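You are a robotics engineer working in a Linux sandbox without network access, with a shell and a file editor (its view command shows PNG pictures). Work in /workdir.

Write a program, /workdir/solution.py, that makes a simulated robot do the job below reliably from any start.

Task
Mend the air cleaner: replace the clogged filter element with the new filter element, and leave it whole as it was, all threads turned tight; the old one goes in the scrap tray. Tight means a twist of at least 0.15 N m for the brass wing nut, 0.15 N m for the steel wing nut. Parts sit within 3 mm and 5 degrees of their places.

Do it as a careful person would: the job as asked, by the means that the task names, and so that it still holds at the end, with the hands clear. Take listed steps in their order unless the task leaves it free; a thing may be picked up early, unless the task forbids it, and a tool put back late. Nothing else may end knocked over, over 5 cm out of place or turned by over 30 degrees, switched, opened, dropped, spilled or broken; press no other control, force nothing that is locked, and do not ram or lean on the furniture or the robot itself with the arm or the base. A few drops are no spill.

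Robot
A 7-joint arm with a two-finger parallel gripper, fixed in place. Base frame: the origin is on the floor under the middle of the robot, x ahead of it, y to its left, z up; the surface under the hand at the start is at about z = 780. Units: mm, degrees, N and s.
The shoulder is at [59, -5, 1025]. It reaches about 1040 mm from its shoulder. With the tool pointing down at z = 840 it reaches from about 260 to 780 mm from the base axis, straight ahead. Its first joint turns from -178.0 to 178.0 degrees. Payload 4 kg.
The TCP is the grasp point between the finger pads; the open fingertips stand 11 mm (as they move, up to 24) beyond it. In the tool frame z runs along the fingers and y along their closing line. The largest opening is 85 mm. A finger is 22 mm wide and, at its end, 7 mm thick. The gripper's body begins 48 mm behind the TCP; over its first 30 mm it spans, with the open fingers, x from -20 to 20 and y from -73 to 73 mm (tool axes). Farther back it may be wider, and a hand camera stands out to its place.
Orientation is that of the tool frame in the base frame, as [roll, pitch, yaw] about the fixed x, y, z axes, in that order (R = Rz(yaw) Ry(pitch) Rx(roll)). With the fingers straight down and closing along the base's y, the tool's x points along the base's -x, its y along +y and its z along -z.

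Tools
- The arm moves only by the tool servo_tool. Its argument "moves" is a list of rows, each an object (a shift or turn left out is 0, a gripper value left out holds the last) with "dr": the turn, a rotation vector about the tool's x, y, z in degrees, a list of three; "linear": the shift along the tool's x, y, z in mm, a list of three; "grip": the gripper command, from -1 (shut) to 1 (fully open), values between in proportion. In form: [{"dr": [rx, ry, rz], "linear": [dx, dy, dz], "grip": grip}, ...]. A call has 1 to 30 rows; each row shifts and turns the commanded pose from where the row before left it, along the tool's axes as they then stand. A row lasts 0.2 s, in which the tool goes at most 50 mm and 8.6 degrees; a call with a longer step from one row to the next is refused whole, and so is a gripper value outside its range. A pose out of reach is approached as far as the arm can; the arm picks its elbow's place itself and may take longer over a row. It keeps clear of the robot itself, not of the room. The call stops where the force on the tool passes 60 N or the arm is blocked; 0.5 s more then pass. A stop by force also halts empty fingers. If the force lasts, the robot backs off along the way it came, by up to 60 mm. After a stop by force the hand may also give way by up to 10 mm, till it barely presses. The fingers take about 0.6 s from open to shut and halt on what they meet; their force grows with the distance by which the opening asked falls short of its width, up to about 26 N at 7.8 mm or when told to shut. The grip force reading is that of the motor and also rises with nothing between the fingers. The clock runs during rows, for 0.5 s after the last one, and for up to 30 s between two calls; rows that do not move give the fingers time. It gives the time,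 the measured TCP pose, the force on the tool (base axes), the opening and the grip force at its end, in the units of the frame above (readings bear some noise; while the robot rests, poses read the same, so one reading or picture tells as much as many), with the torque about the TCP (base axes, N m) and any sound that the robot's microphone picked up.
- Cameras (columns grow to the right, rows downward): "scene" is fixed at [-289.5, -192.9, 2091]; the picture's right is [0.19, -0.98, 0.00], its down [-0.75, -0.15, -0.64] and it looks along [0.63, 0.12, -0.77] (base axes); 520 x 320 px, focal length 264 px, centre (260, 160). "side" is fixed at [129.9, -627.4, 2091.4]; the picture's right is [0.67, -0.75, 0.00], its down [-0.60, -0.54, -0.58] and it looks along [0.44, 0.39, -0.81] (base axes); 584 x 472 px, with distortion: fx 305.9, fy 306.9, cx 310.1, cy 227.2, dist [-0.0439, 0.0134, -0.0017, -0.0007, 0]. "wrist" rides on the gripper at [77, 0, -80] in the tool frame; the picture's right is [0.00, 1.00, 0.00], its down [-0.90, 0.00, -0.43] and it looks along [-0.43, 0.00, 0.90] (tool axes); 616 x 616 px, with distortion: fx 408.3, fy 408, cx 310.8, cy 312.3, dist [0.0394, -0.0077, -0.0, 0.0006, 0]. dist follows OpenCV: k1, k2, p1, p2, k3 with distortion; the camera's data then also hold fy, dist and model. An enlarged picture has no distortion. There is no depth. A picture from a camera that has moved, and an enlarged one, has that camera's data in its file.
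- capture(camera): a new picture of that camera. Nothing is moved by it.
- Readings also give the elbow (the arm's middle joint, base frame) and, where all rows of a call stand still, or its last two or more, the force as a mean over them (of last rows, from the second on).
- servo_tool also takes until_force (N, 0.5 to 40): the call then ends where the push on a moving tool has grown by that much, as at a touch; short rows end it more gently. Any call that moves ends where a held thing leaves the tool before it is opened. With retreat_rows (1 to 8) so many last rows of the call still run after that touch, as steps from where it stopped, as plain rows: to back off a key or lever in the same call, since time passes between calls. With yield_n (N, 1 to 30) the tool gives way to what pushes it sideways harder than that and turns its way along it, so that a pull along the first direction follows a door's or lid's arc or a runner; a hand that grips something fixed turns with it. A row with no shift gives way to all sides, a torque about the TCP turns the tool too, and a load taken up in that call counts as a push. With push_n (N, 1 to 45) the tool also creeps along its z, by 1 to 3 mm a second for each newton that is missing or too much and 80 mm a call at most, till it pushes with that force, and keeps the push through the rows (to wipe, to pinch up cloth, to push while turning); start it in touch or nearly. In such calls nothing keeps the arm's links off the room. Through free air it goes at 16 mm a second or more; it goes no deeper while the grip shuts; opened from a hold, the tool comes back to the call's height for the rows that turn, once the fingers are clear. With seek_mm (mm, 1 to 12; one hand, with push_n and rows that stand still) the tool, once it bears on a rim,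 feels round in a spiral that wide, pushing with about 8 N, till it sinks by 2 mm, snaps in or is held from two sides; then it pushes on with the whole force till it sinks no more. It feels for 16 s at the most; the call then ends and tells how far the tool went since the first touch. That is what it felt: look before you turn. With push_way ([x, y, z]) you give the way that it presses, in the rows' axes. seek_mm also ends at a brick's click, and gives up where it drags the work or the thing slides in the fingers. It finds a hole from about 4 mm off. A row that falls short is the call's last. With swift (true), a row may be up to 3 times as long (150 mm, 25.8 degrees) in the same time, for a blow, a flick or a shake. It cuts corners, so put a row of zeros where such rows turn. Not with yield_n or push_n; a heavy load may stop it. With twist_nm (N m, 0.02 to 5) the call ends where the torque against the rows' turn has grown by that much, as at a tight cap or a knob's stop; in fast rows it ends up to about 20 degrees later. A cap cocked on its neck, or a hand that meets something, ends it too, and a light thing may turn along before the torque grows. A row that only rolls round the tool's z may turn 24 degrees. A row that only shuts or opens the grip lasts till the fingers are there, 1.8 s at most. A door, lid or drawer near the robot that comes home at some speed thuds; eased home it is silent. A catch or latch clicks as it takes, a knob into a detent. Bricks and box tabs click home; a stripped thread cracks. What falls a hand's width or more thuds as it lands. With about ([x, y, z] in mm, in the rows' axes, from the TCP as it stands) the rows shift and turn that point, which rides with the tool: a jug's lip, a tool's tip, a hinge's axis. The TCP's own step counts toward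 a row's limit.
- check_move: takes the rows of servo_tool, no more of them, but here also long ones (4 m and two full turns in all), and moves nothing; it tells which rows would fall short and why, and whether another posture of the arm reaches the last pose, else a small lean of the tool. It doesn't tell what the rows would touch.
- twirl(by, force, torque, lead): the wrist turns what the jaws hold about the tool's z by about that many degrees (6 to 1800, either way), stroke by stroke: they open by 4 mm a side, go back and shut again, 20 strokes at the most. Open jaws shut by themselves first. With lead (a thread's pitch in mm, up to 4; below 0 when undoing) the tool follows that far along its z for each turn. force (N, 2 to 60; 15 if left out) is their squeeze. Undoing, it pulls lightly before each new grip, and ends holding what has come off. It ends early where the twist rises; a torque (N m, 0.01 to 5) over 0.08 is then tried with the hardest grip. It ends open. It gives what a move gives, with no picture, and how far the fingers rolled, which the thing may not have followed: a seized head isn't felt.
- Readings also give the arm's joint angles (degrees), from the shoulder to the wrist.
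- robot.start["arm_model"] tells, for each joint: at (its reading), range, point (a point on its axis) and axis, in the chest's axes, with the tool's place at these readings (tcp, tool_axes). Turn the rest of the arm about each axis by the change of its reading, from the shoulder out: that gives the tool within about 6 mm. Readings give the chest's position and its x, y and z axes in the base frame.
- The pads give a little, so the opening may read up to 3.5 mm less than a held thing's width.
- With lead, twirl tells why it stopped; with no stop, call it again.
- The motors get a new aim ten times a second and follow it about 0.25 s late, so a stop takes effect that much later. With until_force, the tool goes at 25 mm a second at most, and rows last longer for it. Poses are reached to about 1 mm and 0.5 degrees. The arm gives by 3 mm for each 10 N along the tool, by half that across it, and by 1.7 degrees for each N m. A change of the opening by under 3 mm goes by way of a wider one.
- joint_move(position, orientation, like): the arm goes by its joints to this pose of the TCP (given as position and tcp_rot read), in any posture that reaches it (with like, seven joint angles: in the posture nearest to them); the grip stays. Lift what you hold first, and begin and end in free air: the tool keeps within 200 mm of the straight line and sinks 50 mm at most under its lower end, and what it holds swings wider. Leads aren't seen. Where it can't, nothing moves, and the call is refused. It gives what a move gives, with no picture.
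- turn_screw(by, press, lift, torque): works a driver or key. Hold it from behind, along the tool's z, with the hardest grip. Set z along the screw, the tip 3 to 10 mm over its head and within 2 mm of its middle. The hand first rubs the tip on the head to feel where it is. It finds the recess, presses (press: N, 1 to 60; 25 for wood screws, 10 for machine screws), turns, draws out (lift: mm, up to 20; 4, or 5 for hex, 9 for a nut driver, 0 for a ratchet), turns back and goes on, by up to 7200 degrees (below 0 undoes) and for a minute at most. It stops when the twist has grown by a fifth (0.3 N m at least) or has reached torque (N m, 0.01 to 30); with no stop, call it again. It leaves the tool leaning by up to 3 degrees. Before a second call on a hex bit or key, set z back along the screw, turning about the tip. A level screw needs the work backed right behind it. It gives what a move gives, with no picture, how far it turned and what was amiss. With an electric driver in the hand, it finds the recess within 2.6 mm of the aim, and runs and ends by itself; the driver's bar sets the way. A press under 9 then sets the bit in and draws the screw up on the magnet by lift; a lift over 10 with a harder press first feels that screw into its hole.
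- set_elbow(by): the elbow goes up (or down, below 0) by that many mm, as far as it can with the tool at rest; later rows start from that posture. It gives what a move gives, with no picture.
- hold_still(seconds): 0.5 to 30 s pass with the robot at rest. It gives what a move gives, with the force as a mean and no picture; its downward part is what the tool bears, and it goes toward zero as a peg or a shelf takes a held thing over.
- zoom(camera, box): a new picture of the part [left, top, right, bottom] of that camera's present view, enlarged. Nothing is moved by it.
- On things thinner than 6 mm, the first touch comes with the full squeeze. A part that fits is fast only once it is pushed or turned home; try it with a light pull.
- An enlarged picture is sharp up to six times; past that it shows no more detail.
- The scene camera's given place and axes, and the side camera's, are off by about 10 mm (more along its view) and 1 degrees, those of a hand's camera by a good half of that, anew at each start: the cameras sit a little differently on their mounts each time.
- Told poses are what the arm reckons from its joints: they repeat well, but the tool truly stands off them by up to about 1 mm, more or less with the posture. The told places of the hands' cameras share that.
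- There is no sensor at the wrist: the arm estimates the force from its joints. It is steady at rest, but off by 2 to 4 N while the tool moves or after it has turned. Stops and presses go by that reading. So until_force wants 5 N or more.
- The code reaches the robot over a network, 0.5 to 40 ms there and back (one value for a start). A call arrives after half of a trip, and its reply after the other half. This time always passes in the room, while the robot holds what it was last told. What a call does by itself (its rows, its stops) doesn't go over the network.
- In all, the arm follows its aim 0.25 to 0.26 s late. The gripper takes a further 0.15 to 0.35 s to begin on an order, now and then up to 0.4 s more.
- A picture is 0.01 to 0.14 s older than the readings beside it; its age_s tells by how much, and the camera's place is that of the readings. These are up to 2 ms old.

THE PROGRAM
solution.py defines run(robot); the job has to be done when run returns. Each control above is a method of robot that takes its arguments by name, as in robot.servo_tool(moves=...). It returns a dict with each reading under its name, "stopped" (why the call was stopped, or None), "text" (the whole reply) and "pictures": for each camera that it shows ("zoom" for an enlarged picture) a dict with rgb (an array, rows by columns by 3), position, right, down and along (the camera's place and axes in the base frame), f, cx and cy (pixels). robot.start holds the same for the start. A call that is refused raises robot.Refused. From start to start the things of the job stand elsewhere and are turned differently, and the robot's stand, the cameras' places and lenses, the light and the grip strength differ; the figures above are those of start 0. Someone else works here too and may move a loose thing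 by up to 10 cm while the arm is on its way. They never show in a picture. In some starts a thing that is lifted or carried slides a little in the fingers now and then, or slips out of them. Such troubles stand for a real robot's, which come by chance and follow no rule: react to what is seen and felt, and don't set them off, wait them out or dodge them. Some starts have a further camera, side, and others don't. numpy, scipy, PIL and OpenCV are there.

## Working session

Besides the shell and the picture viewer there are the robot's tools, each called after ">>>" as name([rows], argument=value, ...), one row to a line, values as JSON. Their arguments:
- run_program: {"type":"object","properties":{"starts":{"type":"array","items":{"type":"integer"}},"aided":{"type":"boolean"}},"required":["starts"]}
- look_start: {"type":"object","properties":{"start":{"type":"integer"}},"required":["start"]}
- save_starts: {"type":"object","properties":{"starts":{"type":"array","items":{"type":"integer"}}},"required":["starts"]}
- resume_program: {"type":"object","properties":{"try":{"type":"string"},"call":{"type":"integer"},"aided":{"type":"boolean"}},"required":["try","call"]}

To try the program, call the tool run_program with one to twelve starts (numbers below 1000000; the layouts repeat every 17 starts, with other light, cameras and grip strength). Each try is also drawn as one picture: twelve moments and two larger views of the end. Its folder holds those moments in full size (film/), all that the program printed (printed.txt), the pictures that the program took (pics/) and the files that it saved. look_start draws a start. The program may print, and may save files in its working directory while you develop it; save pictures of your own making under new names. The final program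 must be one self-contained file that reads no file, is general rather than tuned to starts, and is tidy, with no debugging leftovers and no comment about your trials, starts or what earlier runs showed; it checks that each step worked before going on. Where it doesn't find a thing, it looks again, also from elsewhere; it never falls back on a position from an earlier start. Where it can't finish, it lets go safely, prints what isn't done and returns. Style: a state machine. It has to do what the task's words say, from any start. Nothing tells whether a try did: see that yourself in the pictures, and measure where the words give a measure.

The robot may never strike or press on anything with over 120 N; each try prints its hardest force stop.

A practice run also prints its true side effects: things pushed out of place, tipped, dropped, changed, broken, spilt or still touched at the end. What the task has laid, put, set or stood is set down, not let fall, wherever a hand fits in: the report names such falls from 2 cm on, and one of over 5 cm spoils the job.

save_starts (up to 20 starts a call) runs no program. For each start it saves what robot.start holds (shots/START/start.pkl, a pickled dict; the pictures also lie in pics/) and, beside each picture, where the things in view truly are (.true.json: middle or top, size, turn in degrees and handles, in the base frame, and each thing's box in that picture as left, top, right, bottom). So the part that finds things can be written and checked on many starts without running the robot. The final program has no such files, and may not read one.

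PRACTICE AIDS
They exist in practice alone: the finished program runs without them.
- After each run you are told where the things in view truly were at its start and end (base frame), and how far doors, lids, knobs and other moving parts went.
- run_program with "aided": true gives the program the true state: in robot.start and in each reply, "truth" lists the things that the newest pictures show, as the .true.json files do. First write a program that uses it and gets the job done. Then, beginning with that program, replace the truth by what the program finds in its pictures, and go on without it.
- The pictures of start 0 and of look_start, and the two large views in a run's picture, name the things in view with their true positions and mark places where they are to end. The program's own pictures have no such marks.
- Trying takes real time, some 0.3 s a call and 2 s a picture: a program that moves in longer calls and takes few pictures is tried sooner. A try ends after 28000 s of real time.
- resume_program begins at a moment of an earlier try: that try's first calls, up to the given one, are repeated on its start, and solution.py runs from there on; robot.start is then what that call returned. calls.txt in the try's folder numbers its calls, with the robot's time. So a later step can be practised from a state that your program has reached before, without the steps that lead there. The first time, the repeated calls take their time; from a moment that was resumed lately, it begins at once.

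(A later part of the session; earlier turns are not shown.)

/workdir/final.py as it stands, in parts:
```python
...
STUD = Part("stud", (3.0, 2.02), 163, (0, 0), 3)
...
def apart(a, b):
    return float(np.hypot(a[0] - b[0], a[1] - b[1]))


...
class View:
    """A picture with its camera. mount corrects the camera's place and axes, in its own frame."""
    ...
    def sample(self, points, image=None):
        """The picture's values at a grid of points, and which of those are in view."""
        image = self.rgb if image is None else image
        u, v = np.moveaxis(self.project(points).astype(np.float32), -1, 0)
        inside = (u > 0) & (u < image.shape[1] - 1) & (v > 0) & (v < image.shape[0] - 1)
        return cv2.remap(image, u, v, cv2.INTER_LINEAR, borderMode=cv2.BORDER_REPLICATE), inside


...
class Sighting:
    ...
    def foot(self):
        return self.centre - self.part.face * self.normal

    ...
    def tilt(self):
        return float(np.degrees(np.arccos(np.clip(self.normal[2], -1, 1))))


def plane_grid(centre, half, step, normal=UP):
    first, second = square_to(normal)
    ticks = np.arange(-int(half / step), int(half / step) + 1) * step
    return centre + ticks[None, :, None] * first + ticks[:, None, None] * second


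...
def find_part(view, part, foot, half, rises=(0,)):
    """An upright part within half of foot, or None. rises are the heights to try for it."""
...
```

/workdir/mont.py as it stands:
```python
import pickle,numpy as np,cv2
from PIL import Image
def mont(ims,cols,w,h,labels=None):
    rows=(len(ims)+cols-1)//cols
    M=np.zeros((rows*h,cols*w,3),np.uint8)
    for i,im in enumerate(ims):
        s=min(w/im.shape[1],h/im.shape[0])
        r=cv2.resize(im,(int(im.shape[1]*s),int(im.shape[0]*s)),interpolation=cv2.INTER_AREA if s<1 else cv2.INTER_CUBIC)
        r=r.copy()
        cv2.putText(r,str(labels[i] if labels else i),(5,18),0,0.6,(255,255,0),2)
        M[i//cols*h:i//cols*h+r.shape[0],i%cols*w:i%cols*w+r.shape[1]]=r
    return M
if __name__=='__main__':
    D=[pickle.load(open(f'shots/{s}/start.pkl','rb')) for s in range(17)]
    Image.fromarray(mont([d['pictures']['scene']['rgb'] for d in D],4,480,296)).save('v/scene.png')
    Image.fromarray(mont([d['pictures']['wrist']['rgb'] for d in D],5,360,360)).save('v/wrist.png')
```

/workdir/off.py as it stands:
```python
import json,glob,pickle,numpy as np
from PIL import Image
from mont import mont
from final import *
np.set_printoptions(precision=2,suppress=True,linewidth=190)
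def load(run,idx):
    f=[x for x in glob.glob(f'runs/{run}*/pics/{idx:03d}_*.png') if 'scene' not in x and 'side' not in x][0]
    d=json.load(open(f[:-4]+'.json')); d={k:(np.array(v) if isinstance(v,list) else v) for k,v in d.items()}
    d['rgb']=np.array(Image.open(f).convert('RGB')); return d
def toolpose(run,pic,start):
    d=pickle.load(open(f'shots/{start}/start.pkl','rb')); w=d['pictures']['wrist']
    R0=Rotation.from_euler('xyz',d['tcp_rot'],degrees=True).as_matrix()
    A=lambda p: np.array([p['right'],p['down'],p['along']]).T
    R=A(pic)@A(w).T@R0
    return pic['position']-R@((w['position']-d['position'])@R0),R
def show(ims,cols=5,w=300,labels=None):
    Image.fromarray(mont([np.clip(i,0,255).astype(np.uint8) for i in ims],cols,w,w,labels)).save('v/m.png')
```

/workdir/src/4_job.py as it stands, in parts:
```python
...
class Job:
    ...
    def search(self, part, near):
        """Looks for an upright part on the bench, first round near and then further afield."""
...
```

```bash
cd /workdir; for s in 21 31 33 32 26; do ls runs/019_start$s/pics | grep png | tail -4 | tr '\n' ' '; echo; done; python - <<'E'
from off import *
import os
def last(s,k): return 'runs/019_start%d/pics/'%s+sorted(f for f in os.listdir('runs/019_start%d/pics'%s) if f.endswith('png'))[k]
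ims=[np.array(Image.open(last(s,k)).convert('RGB')) for s,k in ((21,-4),(31,-4),(33,-4),(32,-4),(21,-3),(31,-2),(32,-2),(26,-2))]
for i in (5,6,7): ims[i]=ims[i][250:616,125:491]
show(ims,4,470)
E
```

```text
297_zoom.png 299_zoom.png 303_wrist.png 304_scene.png 
301_zoom.png 303_zoom.png 307_wrist.png 308_scene.png 
295_zoom.png 297_zoom.png 302_wrist.png 303_scene.png 
352_zoom.png 354_zoom.png 358_wrist.png 359_scene.png 
347_zoom.png 349_zoom.png 354_wrist.png 355_scene.png 
```

View /workdir/v/m.png

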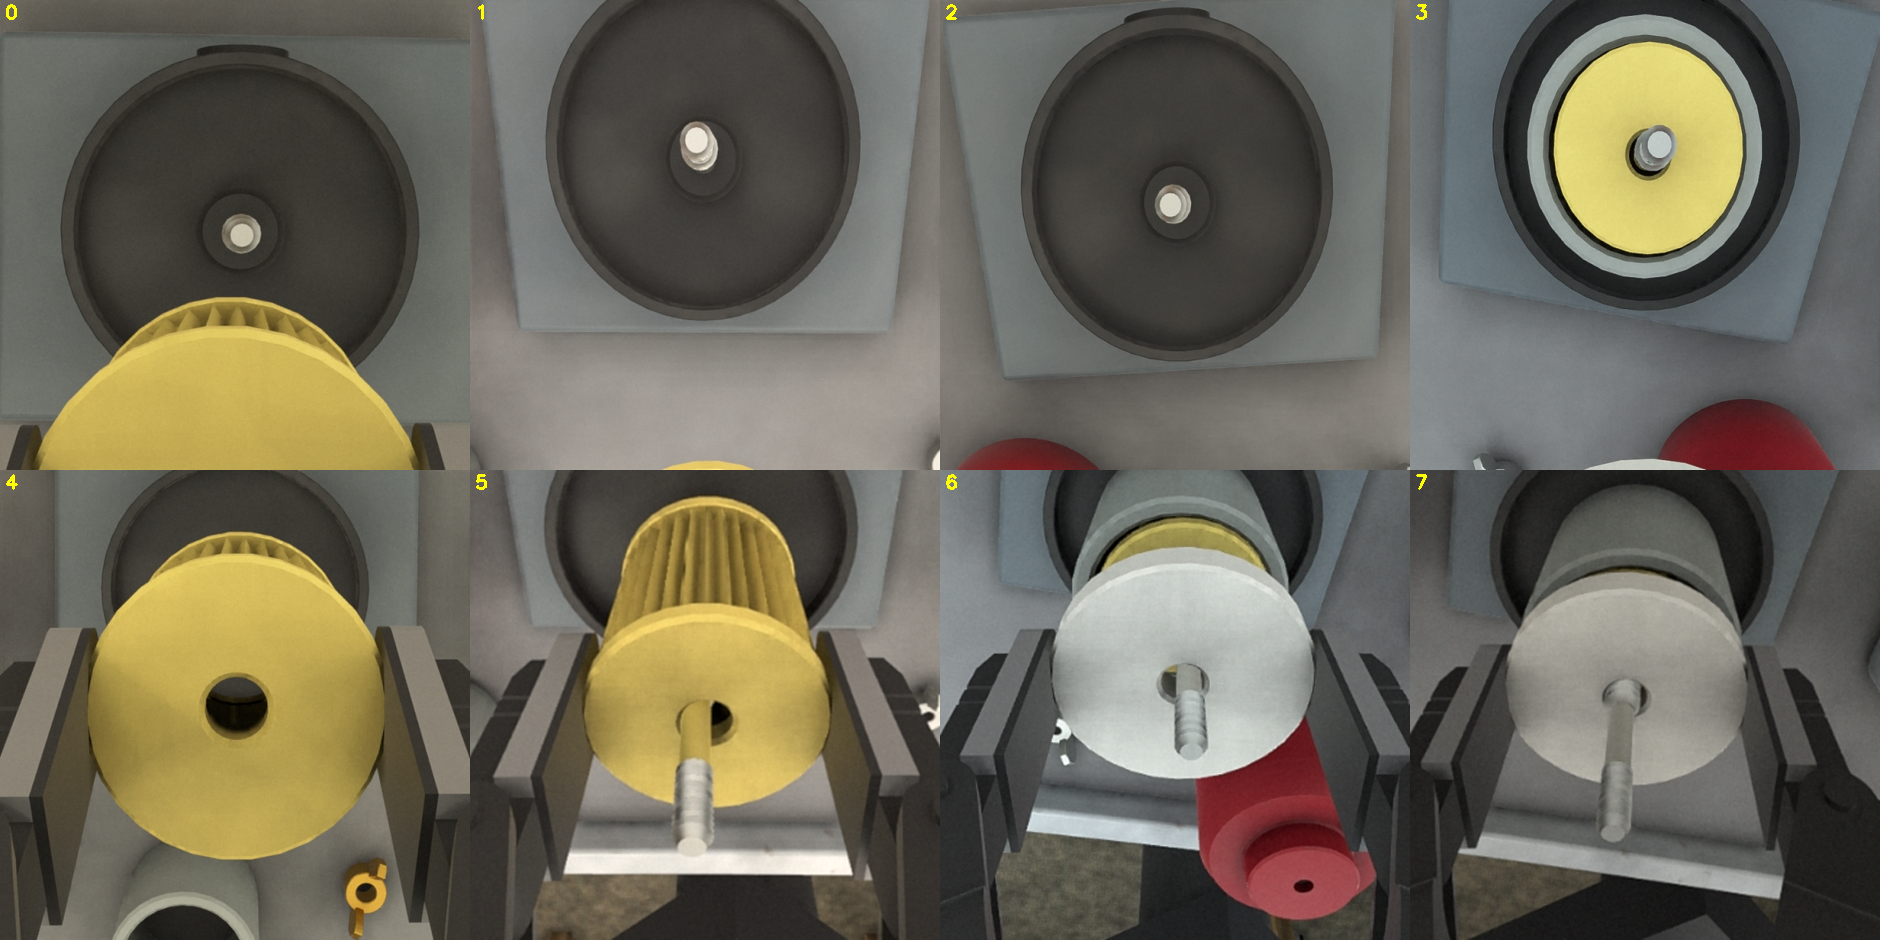

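```bash
cd /workdir; cat > t8.py <<'E'
import re,sys,numpy as np
np.set_printoptions(precision=1,suppress=True,linewidth=200)
for s in sys.argv[1:]:
    L=open(f'runs/{s}/log.txt').read().split('\n'); H=None; out=[]; hd=0; st=''; z=0
    for l in L:
        m=re.search(r'TRUE air cleaner housing \[(.*?), (.*?)\]',l)
        if m and H is None: H=np.round(np.array([float(m[1]),float(m[2])])/35.355)*35.355
        m=re.search(r' p\[(.*?), (.*?), (.*?)\] r\[.*?, .*?, (.*?)\].*J3,7 (.*?),',l)
        if m: hd=float(m[4]); P=np.array([float(m[1]),float(m[2])]); z=float(m[3]); j3=m[5]
        if l.startswith('=='): st=l.split()[1]
        m=re.search(r'find_part (.*?) foot\[(.*?)\] tilt.*sup(.*?) ',l)
        if m and st in('TAKE_OFF','FIT') :
            f=np.array(m[2].split(),float)[:2]
            if np.linalg.norm(f-H)<9: out.append(f"{m[1][:5]}{'O' if np.linalg.norm(P-f)>20 else ''} h{hd:.0f} z{z:.0f} {f-H}")
        m=re.search(r'fit_mount \(array\(\[(.*?)\]\), array\(\[(.*?)\]\), (.*)\)',l)
        if m: cal=m
    print(s,'cal',np.array(cal[2].split(','),float)[:2]-H,'mount',np.array(cal[1].split(','),float),round(float(cal[3]),2)); print('   ','; '.join(out))
E
python t8.py 019_start31 019_start33 019_start32 019_start26 019_start21
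```

```text
019_start31 cal [-1.2 -0.8] mount [ 0.5  1.4 14.7  0.2 -0.1  0.2] 0.11
    steelO h-44 z984 [-1.  -0.7]; steel h-134 z999 [-1.5 -0.9]; steel h-134 z958 [-0.8 -0.3]; red c h-44 z984 [-0.6 -1.4]; red c h-44 z942 [-0.6 -1.9]; brassO h-44 z984 [-1.5 -1. ]; brass h-134 z970 [-1.5 -1.1]; brass h-118 z928 [-1.2 -0.8]; retai h-44 z956 [-0.9 -1. ]; retai h-44 z914 [-1.5 -1. ]; foam  h-44 z939 [-0.8 -1.5]; foam  h-44 z897 [-1.4 -2.2]; clogg h-44 z941 [-1.3 -1.6]; clogg h-44 z899 [-1.7 -1.2]; dish O h-44 z1021 [-1.8 -2.3]; studO h-44 z1021 [-1.5 -1.4]
019_start33 cal [ 0.8 -0.1] mount [ 3.1 -0.2  2.5 -0.2  0.1 -0.4] 0.08
    steelO h-49 z984 [ 0.6 -0.2]; steel h-134 z1000 [ 0.8 -0.1]; steel h-134 z958 [0.9 0.1]; red c h-49 z983 [ 1.8 -1.4]; red c h-49 z942 [ 1.2 -1.4]; brassO h-49 z984 [ 0.8 -0.2]; brass h-134 z969 [ 0.8 -0.5]; brass h-138 z928 [ 0.8 -0. ]; retai h-49 z955 [ 1.8 -1.2]; retai h-49 z913 [ 1.4 -0.3]; foam  h-49 z938 [ 1.9 -1. ]; foam  h-49 z897 [ 1.6 -0.8]; clogg h-49 z940 [ 2.1 -0.9]; clogg h-49 z898 [ 1.3 -0.6]; dish O h-49 z1022 [ 1.7 -0.2]; studO h-49 z1022 [ 1.  -0.1]
019_start32 cal [-0.4  0.4] mount [-1.3  1.2  4.2  0.1  0.2 -0.2] 0.15
    steelO h-35 z985 [-0.6  0.4]; steel h-136 z1000 [-0.2  0.4]; steel h-134 z958 [0.1 1. ]; red c h-35 z985 [-0.2  0.4]; red c h-35 z943 [0.6 1.3]; brassO h-35 z984 [-0.1  0.4]; brass h-134 z970 [-0.4  0.3]; brass h-134 z928 [-0.3  0.8]; retai h-35 z956 [0.4 0.2]; retai h-35 z915 [0.3 1. ]; foam  h-35 z939 [-0.5  0.2]; foam  h-35 z897 [0.1 1.4]; clogg h-35 z942 [-0.   1.2]; clogg h-35 z899 [0.3 1. ]; dish O h-35 z1023 [-0.2  0. ]; studO h-35 z1023 [-0.2 -0.2]; new f h-35 z944 [-0.5  0.7]; dish O h-35 z1021 [-0.   0.6]; studO h-35 z1021 [-0.2  0.5]; foam  h-35 z943 [-0.1  1.9]; dish O h-35 z983 [-3.3  2.2]; studO h-35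 z983 [-0.8  1.4]
019_start26 cal [-0.8 -0.2] mount [ 5.4 -4.1 -5.2  0.  -0.3 -0.3] 0.13
    steelO h-33 z983 [-0.5 -0.1]; steel h-136 z1000 [-0.5 -0.2]; steel h-134 z957 [-0.4  0.3]; red c h-33 z984 [-1.5  0.6]; red c h-33 z942 [-1.7 -0.5]; brassO h-33 z984 [-0.8  0.3]; brass h-136 z969 [-1.2 -0.4]; brass h-122 z928 [-1.1  0. ]; retai h-33 z955 [-1.5  0.9]; retai h-33 z914 [-1.8  0.2]; foam  h-33 z938 [-1.8  0.9]; foam  h-34 z896 [-2.2  0. ]; clogg h-33 z941 [-1.4  0.2]; clogg h-33 z899 [-1.3 -0.6]; dish O h-33 z1021 [-0.8  0.5]; studO h-33 z1021 [-1.1  0.4]; new f h-33 z944 [-1.6 -0.2]; dish O h-33 z1019 [-0.7  0.1]; studO h-33 z1019 [-0.9  0. ]; foam  h-33 z942 [-2.2 -0.6]; dish O h-33 z984 [-1.  -0.7]; studO h-33 z984 [-1.  -0.6]
019_start21 cal [-0.1  1.5] mount [ 1.9 -2.4 -5.7 -0.3  0.3  0.1] 0.1
    steelO h-44 z984 [-0.3  1.2]; steel h-134 z1000 [0.  1.3]; steel h-134 z958 [-0.1  1.8]; red c h-44 z984 [0.1 1. ]; red c h-44 z942 [0.8 1.9]; brassO h-44 z984 [0.1 1.2]; brass h-134 z969 [-0.2  1.4]; brass h-120 z928 [-0.4  1.6]; retai h-44 z956 [0.4 0.8]; retai h-44 z913 [0.6 1.5]; foam  h-44 z939 [0.4 0.8]; foam  h-44 z898 [1.5 1.7]; clogg h-44 z941 [0.8 1.4]; clogg h-44 z900 [0.5 1.6]; dish O h-44 z1023 [ 2.  -5.8]
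```

```bash
cd /workdir; grep -n "== TAKE_OFF.*clog" -A22 runs/019_start31/log.txt | grep -v TRUE | cut -c1-190 | head -16; cat > t9.py <<'E'
from off import *
import re,os
run='019_start31'
L=open(f'runs/{run}/log.txt').read()
mount=np.array(re.findall(r'fit_mount \(array\(\[(.*?)\]\)',L)[-1].split(','),float)
fs=sorted(f for f in os.listdir(f'runs/{run}/pics') if f.endswith('png') and 'scene' not in f and 'side' not in f)
ims=[]
for f in fs[-22:]:
    p=load(run,int(f[:3])); V=View(p,mount); P,R=toolpose(run,p,14)
    if apart(P,(459.6,-388.9))>90: continue
    s=find_part(V,STUD,np.array([459.6,-388.9,780.4]),5)
    print(f,P,s and (s.foot[:2]-(459.6,-388.9),round(s.support,2)))
    g=plane_grid(np.array([459.6,-388.9,943.4]),12,.08); im,_=V.sample(g); im=im.copy(); cv2.drawMarker(im,(150,150),(255,0,0)); ims.append(im[::-1])
show(ims,6,300)
E
python t9.py
```

```text
392:== TAKE_OFF 01:44:50 clogged filter element bench 780.4 stud [ 458.12 -389.94  780.4 ]
393-#224 servo t473 n4 lin[-0.9, 0.0, -100.0] dr[0.0, 0.0, 0.0]  p[463.1, -203.5, 984.8] r[179.8, 0.4, -26.9] F[-0.1, 1.4, -1.3] Mz0.04 gap76.3 J3,7 8,3  
394-#225 servo t476 n7 lin[100.0, 156.9, -0.4] dr[0.1, 0.5, 17.7] g[70]  p[458.7, -389.6, 984.0] r[179.9, 0.1, -44.4] F[0.4, -0.3, -0.9] Mz0.03 gap70.3 J3,7 14,6  
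395-#226 servo t479 n9 lin[-0.0, 0.1, 42.9] dr[0.0, 0.0, 0.0] {'until_force': 12} p[457.4, -390.4, 940.8] r[-180.0, 0.2, -44.4] F[-0.2, 1.5, 0.8] Mz-0.11 gap70.3 J3,7 14,7  
396-#227 zoom pic45 [185, 219, 430, 465]
397-    find_part clogged filter element foot[ 458.32 -390.48  838.4 ] tilt0.0 sup0.59 w0
398-#228 servo t481 n2 lin[0.5, 0.2, 14.9] dr[0.0, 0.0, 0.0] g[64]  p[457.7, -390.5, 925.6] r[-180.0, 0.2, -44.4] F[0.2, 1.8, 2.1] Mz-0.13 gap64.4 J3,7 14,7  
399-#229 servo t482 n6 lin[0.1, -0.0, 26.9] dr[0.0, 0.0, 0.0] {'until_force': 10} p[457.8, -389.7, 898.2] r[-180.0, 0.2, -44.4] F[-0.5, -0.3, -2.3] Mz-0.04 gap64.0 J3,7 13,7  
400-#230 servo t483 n1 lin[0.7, 0.3, -0.2] dr[0.0, 0.0, 0.0]  p[457.6, -390.9, 899.4] r[-180.0, 0.1, -44.4] F[-0.4, -0.5, -2.8] Mz-0.13 gap64.4 J3,7 13,7  
401-#231 servo t485 n1 lin[0, 0, 0] dr[0, 0, 0] g[0]  p[459.2, -390.4, 898.9] r[-179.7, 0.1, -44.2] F[1.2, 1.2, -2.5] Mz-0.16 gap45.8 J3,7 13,8  
402-#232 zoom pic46 [160, 280, 467, 587]
403-    find_part clogged filter element foot[ 457.92 -390.13  838.4 ] tilt0.0 sup0.75 w0
404-    note_grip [ 0.19 -0.07  5.34] sup0.75 lean-0.3 loose[ 0.2  -0.1   5.31][ 0.   -0.01 -1.  ] mid[ 0.   -0.24  0.  ]
405-#233 servo t486 n4 lin[0.0, 0.0, -20.0] dr[0.0, 0.0, 0.0] {'until_force': 18} p[459.2, -390.5, 917.9] r[-179.8, 0.2, -44.2] F[0.6, 1.5, -0.8] Mz0.06 gap45.8 J3,7 13,7  
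407-#234 servo t488 n8 lin[-0.1, 0.1, -91.2] dr[0.0, 0.0, 0.0]  p[457.7, -391.3, 1010.1] r[-179.9, 0.1, -44.3] F[-0.1, -0.6, 0.1] Mz0.15 gap45.8 J3,7 14,6  
409-== SET_DOWN 01:45:00 clogged filter element bench 780.4 stud [ 458.12 -389.94  780.4 ]
221_zoom.png [ 456.72 -389.8   955.48] (array([-1.61,  0.01]), 0.73)
225_zoom.png [ 458.19 -389.42  913.7 ] None
243_zoom.png [ 456.66 -390.1   939.36] None
248_zoom.png [ 457.79 -390.39  897.12] None
266_zoom.png [ 456.5  -390.09  940.66] None
271_zoom.png [ 458.19 -390.07  898.52] None
301_zoom.png [ 401.14 -336.1  1020.55] (array([-1.44, -1.43]), 0.84)
303_zoom.png [ 456.83 -389.71 1021.22] None
307_wrist.png [ 456.3  -389.74  924.55] (array([2.44, 2.13]), 0.52)
```

View /workdir/v/m.png

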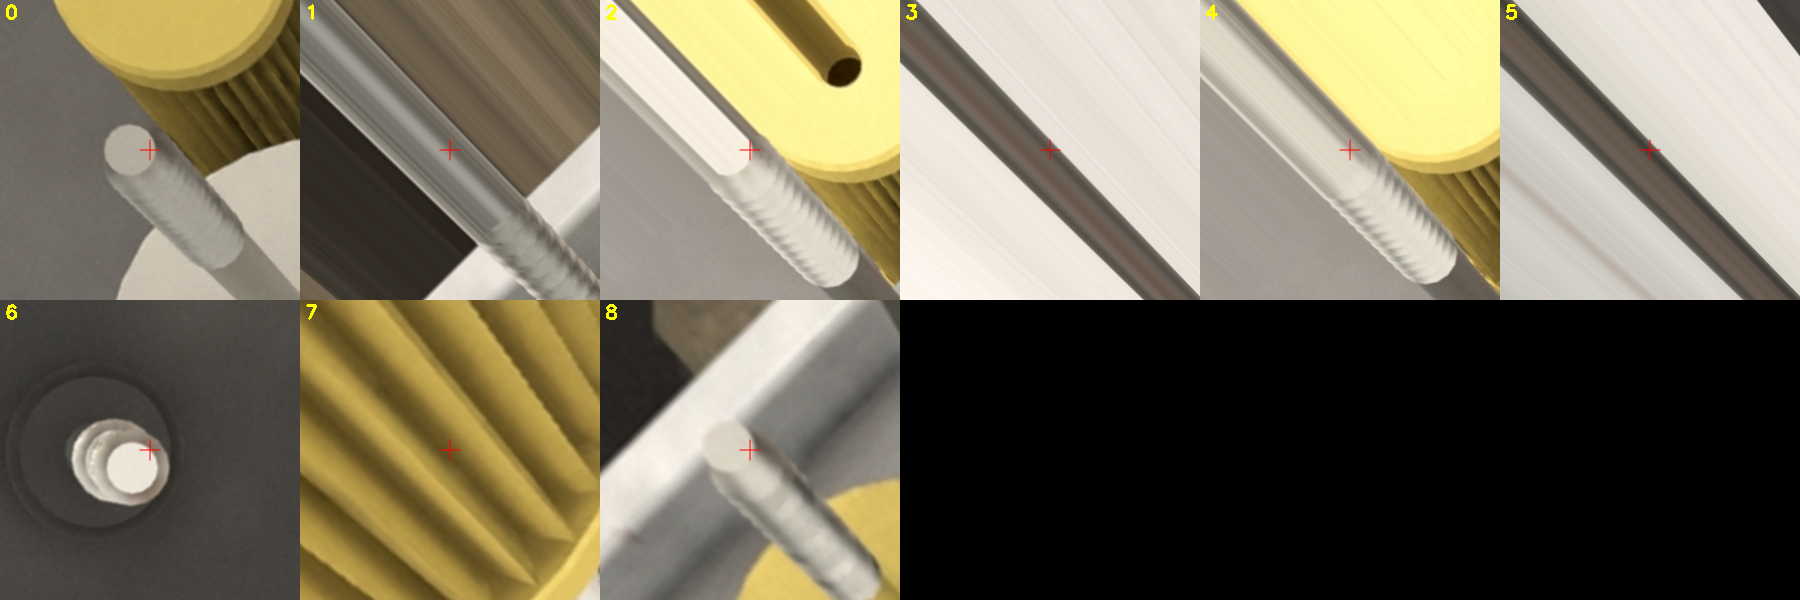

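```bash
cd /workdir; cat > t9.py <<'E'
from off import *
import re,os,sys
for run in sys.argv[1:]:
    d=pickle.load(open(f'runs/{run}/map.pkl','rb'))['start']; w=d['pictures']['wrist']
    R0=Rotation.from_euler('xyz',d['tcp_rot'],degrees=True).as_matrix(); A=lambda p: np.array([p['right'],p['down'],p['along']]).T
    cp=(w['position']-d['position'])@R0; CA=R0.T@A(w)
    print(run,'start',d['position'],d['tcp_rot'],'cp',cp,Rotation.from_matrix(CA).as_euler('xyz',degrees=True))
    fs=sorted(f for f in os.listdir(f'runs/{run}/pics') if f.endswith('png') and 'scene' not in f and 'side' not in f)[1:]
    k=0
    for l in open(f'runs/{run}/log.txt'):
        m=re.search(r' p\[(.*?)\] r\[(.*?)\]',l)
        if m: P=np.array(m[1].split(','),float); r=np.array(m[2].split(','),float); R=Rotation.from_euler('xyz',r,degrees=True).as_matrix()
        if re.match(r'#\d+ (zoom|capture)',l):
            p=load(run,int(fs[k][:3])); k+=1
            print('  ',r,'cam in tool',(p['position']-P)@R-cp,'world',R@((p['position']-P)@R-cp),'rot',Rotation.from_matrix(A(p)@CA.T@R.T).as_rotvec(degrees=True))
E
python t9.py 018_start1 018_start10; cat runs/018_start1/pics/006_zoom.json | tr -d ' \n' | cut -c1-600
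```

```text
018_start1 start [438.2, -139.3, 1107.0] [180.0, 0.0, 180.0] cp [ 77.2   0.4 -80.1] [-25.47  -0.    90.01]
   [-179.7  -25.   -37.9] cam in tool [80.64 21.85 37.18] world [ 56.8  -71.67   0.28] rot [-0.08  0.33 -2.13]
   [-179.7  -25.   -37.9] cam in tool [80.64 21.85 37.18] world [ 56.8  -71.67   0.28] rot [-0.08  0.33 -2.13]
   [-179.9   -0.4  -38.6] cam in tool [104.7    9.27   0.35] world [ 76.04 -72.56   0.36] rot [ 0.15  0.34 -0.98]
   [179.9   0.  -38.6] cam in tool [105.75   9.8   -1.08] world [ 76.53 -73.63   1.1 ] rot [ 0.11  0.05 -0.96]
   [-179.9    0.   -38.6] cam in tool [103.89   9.6   -1.22] world [ 75.2  -72.31   1.2 ] rot [ 0.12  0.05 -0.95]
   [180.    0.2  41.8] cam in tool [  6.03 106.33  -2.69] world [ 75.37 -75.24   2.67] rot [ 0.17 -0.23 -1.45]
   [-179.9    0.  -118.4] cam in tool [  28.8  -100.94   -1.52] world [ 75.09 -73.35   1.7 ] rot [-0.03 -0.08 -1.17]
   [ 179.9    0.  -128.4] cam in tool [   9.04 -100.9     0.42] world [ 73.46 -69.76  -0.6 ] rot [-0.02 -0.11 -1.12]
   [-180.     0.1  -38.3] cam in tool [-1.66 -0.41 -0.13] world [-1.05  1.35  0.13] rot [-0.05  0.03 -0.07]
   [179.9   0.   52. ] cam in tool [-11.11 103.82   0.08] world [ 74.97 -72.67   0.1 ] rot [ 0.14  0.26 -1.15]
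   [-179.9    0.   -38.4] cam in tool [-1.5  -0.18 -0.2 ] world [-1.07  1.08  0.2 ] rot [-0.04  0.01 -0.01]
   [180.  -24.8 -38.6] cam in tool [94.1   8.13 43.48] world [ 75.94 -71.03   0.01] rot [-0.14 -0.03 -0.93]
   [179.8 -24.8 -15.3] cam in tool [-1.16 -0.56 -0.21] world [-0.96  0.84 -0.3 ] rot [ 0.   -0.03 -0.03]
   [179.9 -25.1 -21.6] cam in tool [89.9  37.49 41.94] world [ 78.39 -71.43   0.22] rot [-0.14  0.13 -4.83]
   [179.9 -25.  -55. ] cam in tool [-0.9  -0.01 -0.17] world [-0.5   0.73 -0.22] rot [-0.04  0.02 -0.07]
   [179.9 -24.8 -61.5] cam in tool [ 87.22 -29.56  39.03] world [ 71.52 -69.91   1.1 ] rot [ 0.04 -0.22  2.31]
018_start10 start [287.9, -242.9, 1198.3] [-179.9, 0.0, -179.9] cp [ 75.8    0.19 -81.2 ] [-25.45  -0.02  90.05]
   [-179.9  -24.8  -39.8] cam in tool [ 2.33 -1.07  0.64] world [ 2.52 -0.7   0.39] rot [-0.07  0.1  -0.11]
   [-179.9  -24.8  -39.8] cam in tool [ 2.33 -1.07  0.64] world [ 2.52 -0.7   0.39] rot [-0.07  0.1  -0.12]
   [180.    0.  -39.5] cam in tool [ 2.05 -0.86  0.  ] world [ 2.13 -0.64 -0.  ] rot [-0.02  0.   -0.04]
   [180.    0.1 -39.5] cam in tool [ 2.13 -0.91 -0.24] world [ 2.22 -0.65  0.23] rot [-0.02  0.07 -0.02]
   [-179.8    0.1  -39.5] cam in tool [ 2.   -0.57 -0.23] world [ 1.9  -0.83  0.23] rot [-0.02  0.06 -0.01]
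   [180.   -0.1  40.4] cam in tool [ 2.    0.37 -0.06] world [1.76 1.01 0.07] rot [-0.06  0.01 -0.01]
   [-179.8    0.  -119.5] cam in tool [ 0.56 -1.16  0.1 ] world [ 0.74 -1.06 -0.1 ] rot [ 0.05  0.01 -0.02]
   [-180.     0.1 -129.5] cam in tool [ 0.53 -1.28 -0.13] world [ 0.65 -1.22  0.13] rot [0.   0.03 0.02]
   [179.9   0.1 -39.5] cam in tool [ 1.91 -0.72 -0.14] world [ 1.93 -0.66  0.13] rot [-0.03  0.02  0.06]
   [-179.8    0.    50.9] cam in tool [ 1.52  0.48 -0.1 ] world [1.33 0.87 0.1 ] rot [-0.08  0.03 -0.01]
   [-179.9   -0.3  -39.6] cam in tool [ 1.94 -0.7  -0.19] world [ 1.94 -0.7   0.2 ] rot [-0.02  0.   -0.05]
   [179.9 -24.9 -39.4] cam in tool [ 2.24 -0.85  0.34] world [ 2.22 -0.72  0.63] rot [-0.02  0.04 -0.05]
   [179.7 -24.8 -19.5] cam in tool [ 2.85 -0.34  0.55] world [ 2.77 -0.62  0.69] rot [-0.02  0.07 -0.07]
   [179.8 -25.1 -26.3] cam in tool [ 2.58 -0.81  0.64] world [ 2.7  -0.43  0.51] rot [-0.07  0.13 -0.05]
   [-179.8  -25.   -52.7] cam in tool [ 1.99 -0.88  0.19] world [ 1.84 -0.96  0.67] rot [-0.06  0.02 -0.03]
   [-179.9  -24.8  -59.2] cam in tool [ 1.97 -0.99  0.15] world [ 1.79 -1.08  0.69] rot [-0.04 -0.02 -0.04]
{"position":[452.8,-311.5,1152.9],"right":[-0.6238,-0.7816,-0.0011],"down":[-0.7082,0.5646,0.4239],"along":[-0.3307,0.2652,-0.9057],"f":1316.2,"cx":307.5,"cy":951.1,"age_s":0.043}
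```

```bash
cd /workdir; sed -i "s#glob.glob(f'runs/{run}\*/pics#glob.glob(f'runs/{run}/pics#" off.py; cat > t9.py <<'E'
from off import *
import re,os,sys
for run in sys.argv[1:]:
    D=pickle.load(open(f'runs/{run}/map.pkl','rb')); d=D['start']; w=d['pictures']['wrist']
    fs=sorted(f for f in os.listdir(f'runs/{run}/pics') if f.endswith('png') and 'scene' not in f and 'side' not in f)[1:]
    k=0; M=[]; b=[]
    for l in open(f'runs/{run}/log.txt'):
        m=re.search(r' p\[(.*?)\] r\[(.*?)\]',l)
        if m: P=np.array(m[1].split(','),float); r=np.array(m[2].split(','),float); R=Rotation.from_euler('xyz',r,degrees=True).as_matrix()
        if re.match(r'#\d+ (zoom|capture)',l):
            p=json.load(open(f'runs/{run}/pics/'+fs[k][:-4]+'.json')); k+=1
            M.append(np.c_[np.eye(3),R]); b.append(p['position']-P)
    M=np.vstack(M); b=np.concatenate(b); x=np.linalg.lstsq(M,b,rcond=None)[0]; res=(M@x-b).reshape(-1,3)
    H=np.round(D['stud'][:2]/35.355)*35.355
    print(run,'W',x[:3],'cp',x[3:],'res',res.std(0),abs(res).max().round(2),'cal-true',D['stud'][:2]-H,'-W',D['stud'][:2]-H-x[:2],'z',round(D['z'],2))
E
python t9.py $(ls runs | grep ^018)
```

```text
018_start1 W [-0.77  0.4   0.86] cp [ 76.58  -0.04 -79.29] res [0.14 0.18 0.16] 0.48 cal-true [-0.68  0.56] -W [0.09 0.16] z 779.9
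018_start10 W [ 1.06 -0.1   1.11] cp [ 76.89  -0.06 -80.16] res [0.18 0.13 0.12] 0.29 cal-true [ 1.48 -0.02] -W [0.42 0.08] z 779.4
018_start2 W [ 0.54 -0.56  0.99] cp [ 76.88   0.03 -79.92] res [0.16 0.19 0.2 ] 0.46 cal-true [ 0.47 -0.56] -W [-0.07  0.  ] z 780.0
018_start3 W [-0.45  1.01  1.66] cp [ 76.89  -0.18 -79.65] res [0.15 0.08 0.16] 0.4 cal-true [-0.07  1.18] -W [0.37 0.17] z 779.6
018_start4 W [0.45 0.6  0.97] cp [ 76.9   -0.05 -79.97] res [0.13 0.14 0.14] 0.4 cal-true [-0.08  0.74] -W [-0.53  0.14] z 779.8
018_start5 W [-0.58 -0.83  0.89] cp [ 76.98  -0.02 -80.21] res [0.15 0.14 0.23] 0.54 cal-true [-0.27 -0.96] -W [ 0.31 -0.13] z 780.1
018_start6 W [-0.79  0.08  1.14] cp [ 76.87   0.09 -79.72] res [0.14 0.12 0.11] 0.39 cal-true [-0.74  0.19] -W [0.05 0.11] z 779.8
018_start7 W [ 0.64 -0.52  0.57] cp [ 77.06   0.1  -80.35] res [0.14 0.16 0.15] 0.31 cal-true [ 0.7  -0.34] -W [0.06 0.18] z 780.0
018_start8 W [-0.71  0.33  0.77] cp [ 76.97  -0.03 -80.05] res [0.14 0.2  0.21] 0.62 cal-true [-0.46  0.37] -W [0.25 0.04] z 780.0
```

```bash
cd /workdir; grep -h "TRUE new f" runs/019_start{18,25,30,26,32}/log.txt | awk '{print $5,$6,$7}' | uniq | head -8 | tr '\n' ';'; cat > solution.py <<'E'
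import numpy as np
from scipy.spatial.transform import Rotation
def run(robot):
    S={}
    def tr(r,tag):
        S['r']=r
        t=[(x['centre'][:2],x['foot_top_z'][0],x['tilt']) for x in r.get('truth',[]) if ('new f' in x['name'] or 'housing' in x['name']) and 'centre' in x]
        ex=[l for l in r['text'].split('\n') if not l.startswith(('time','position','tcp_rot','wrist_force','moment','finger_','joint','elbow','chest','mean force'))]
        print(tag,'t%.0f'%r['time'],r['position'],r['tcp_rot'][:2],r['wrist_force'],t,' '.join(ex)[:330] if 'seek' in tag else (r['stopped'] or '')[:22])
    def mv(d,n,tag,**k):
        tr(robot.servo_tool(moves=[{'linear':(np.array(d)/n).tolist()}]*n,**k),tag)
    def to(p,tag):
        for _ in range(2):
            r=S['r']; R=Rotation.from_euler('xyz',r['tcp_rot'],degrees=True).as_matrix()
            d=(np.array(p)-r['position'])@R
            if _ and np.linalg.norm(d)<0.6: break
            S['r']=robot.servo_tool(moves=[{'linear':(d/6).tolist()}]*6)
        tr(S['r'],tag)
    tr(robot.servo_tool(moves=[{}]*2,push_n=12,seek_mm=3),'seek')
    mv([0,0,0],2,'still')
    mv([0,0,10],3,'down',until_force=9)
    for off in ((2.2,0),(0,-2.2),(-1.2,1.2)):
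        p=S['r']['position']; to([p[0],p[1],935],'up')
        to([458.6+off[0],-388.4+off[1],935],f'off{off}')
        mv([0,0,44],11,'down',until_force=9)
        if S['r']['position'][2]>902:
            tr(robot.servo_tool(moves=[{}]*2,push_n=12,seek_mm=3),'seek')
E
```

```text
[367.0, -221.0] 780.0;[613.0, -297.0] 780.0;[736.0, -269.0] 780.0;[396.0, -181.0] 780.0;[396.0, -181.0] 800.0;[395.0, -180.0] 820.0;[395.0, -181.0] 961.0;[429.0, -241.0] 960.0;
```

>>> resume_program(try="019_start31", call=265, aided=true)

```text
start 31: the program ran to its end; ended at 589 s after 17 calls; force stops 0; side effects: air element is still touched; picture: runs/020_start31/film.png
truly, at the start (base frame, mm): new filter element middle [401.0, -283.0, 807.0], turned -154.0 degrees; red cover middle [460.0, -389.0, 885.0], turned -135.0 degrees; air scrap top [318.0, -516.0, 784.0], turned -135.0 degrees; pot of mint middle [691.0, -21.0, 871.0], turned -129.0 degrees; air cleaner housing middle [460.0, -389.0, 861.0], turned -135.0 degrees
truly, at the end (base frame, mm): new filter element middle [459.0, -388.0, 865.0], turned -178.0 degrees; foam sleeve middle [463.0, -203.0, 806.0], turned -117.0 degrees; white retaining plate middle [511.0, -131.0, 784.0], turned -122.0 degrees; red cover middle [548.0, -263.0, 827.0], turned -119.0 degrees; brass wing nut middle [224.0, -418.0, 790.0], turned -83.0 degrees; steel wing nut middle [297.0, -384.0, 790.0], turned -47.0 degrees; clogged filter element middle [308.0, -510.0, 811.0], turned -155.0 degrees; air scrap top [318.0, -516.0, 784.0], turned -135.0 degrees; air cleaner housing middle [460.0, -389.0, 861.0], turned -135.0 degrees; scrap tray middle [318.0, -516.0, 795.0], turned -135.0 degrees; clay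 plant pot middle [721.0, -509.0, 850.0], turned -135.0 degrees; clay plant pot middle [559.0, -672.0, 850.0], turned -135.0 degrees; pot of mint middle [835.0, -166.0, 870.0], turned -159.0 degrees; pot of mint middle [691.0, -21.0, 871.0], turned -129.0 degrees
seek t539 [458.6, -388.4, 898.6] [-179.9, 0.1] [-0.9, 0.6, 2.1] [([459.0, -388.0], 838.0, 0), ([460.0, -389.0], 780.0, 0)] the tool went since the first touch: [1.4, 1.6, -26.3] stopped in row 2: it sank and bears again, or is held from two sides; the commanded pose is now the measured one
still t540 [458.7, -388.5, 898.6] [-179.9, 0.1] [-1.0, 0.8, 2.0] [([459.0, -388.0], 838.0, 0), ([460.0, -389.0], 780.0, 0)] 
down t542 [459.2, -389.2, 898.2] [-179.9, 0.1] [-0.2, -0.4, -0.2] [([460.0, -389.0], 838.0, 0), ([460.0, -389.0], 780.0, 0)] stopped in row 3: the 
up t543 [459.1, -388.7, 935.2] [-179.9, 0.1] [0.3, 0.0, -0.4] [([460.0, -388.0], 875.0, 0), ([460.0, -389.0], 780.0, 0)] 
off(2.2, 0) t545 [460.9, -388.9, 935.0] [-179.9, 0.1] [-0.5, -0.1, -0.3] [([462.0, -389.0], 875.0, 0), ([460.0, -389.0], 780.0, 0)] 
down t547 [460.1, -389.4, 909.5] [-179.9, 0.1] [0.6, 0.3, -1.9] [([460.0, -388.0], 849.0, 2), ([460.0, -389.0], 780.0, 0)] stopped in row 9: the 
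seek t565 [459.6, -388.6, 896.9] [179.8, -0.4] [-0.8, -5.5, 5.1] [([460.0, -388.0], 838.0, 0), ([460.0, -389.0], 780.0, 0)] the tool went since the first touch: [-0.5, 0.5, -0.8]
up t569 [459.5, -387.2, 933.8] [179.8, 0.5] [0.2, -3.7, -4.7] [([459.0, -386.0], 875.0, 1), ([460.0, -389.0], 780.0, 0)] 
off(0, -2.2) t572 [458.7, -390.1, 934.8] [179.9, 0.3] [0.1, -0.2, -0.7] [([459.0, -389.0], 876.0, 1), ([460.0, -389.0], 780.0, 0)] 
down t575 [458.9, -389.9, 897.1] [179.9, 0.0] [-1.3, 0.5, 0.6] [([459.0, -389.0], 838.0, 0), ([460.0, -389.0], 780.0, 0)] stopped in row 11: the
up t577 [458.6, -389.9, 934.7] [179.8, -0.1] [1.4, 0.4, -1.6] [([458.0, -389.0], 876.0, 0), ([460.0, -389.0], 780.0, 0)] 
off(-1.2, 1.2) t580 [458.1, -387.9, 935.4] [179.8, -0.3] [5.2, -4.9, -1.4] [([458.0, -387.0], 876.0, 0), ([460.0, -389.0], 780.0, 0)] 
down t582 [458.5, -387.6, 923.1] [179.9, -0.2] [1.7, -0.9, 0.9] [([458.0, -387.0], 864.0, 0), ([460.0, -389.0], 780.0, 0)] stopped in row 6: the 
seek t589 [459.3, -388.8, 896.7] [179.8, 0.0] [-0.8, -1.6, 1.9] [([459.0, -388.0], 838.0, 0), ([460.0, -389.0], 780.0, 0)] the tool went since the first touch: [1.1, -1.3, -26.1] stopped in row 2: it sank and bears again, or is held from two sides; the commanded pose is now the measured one
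```

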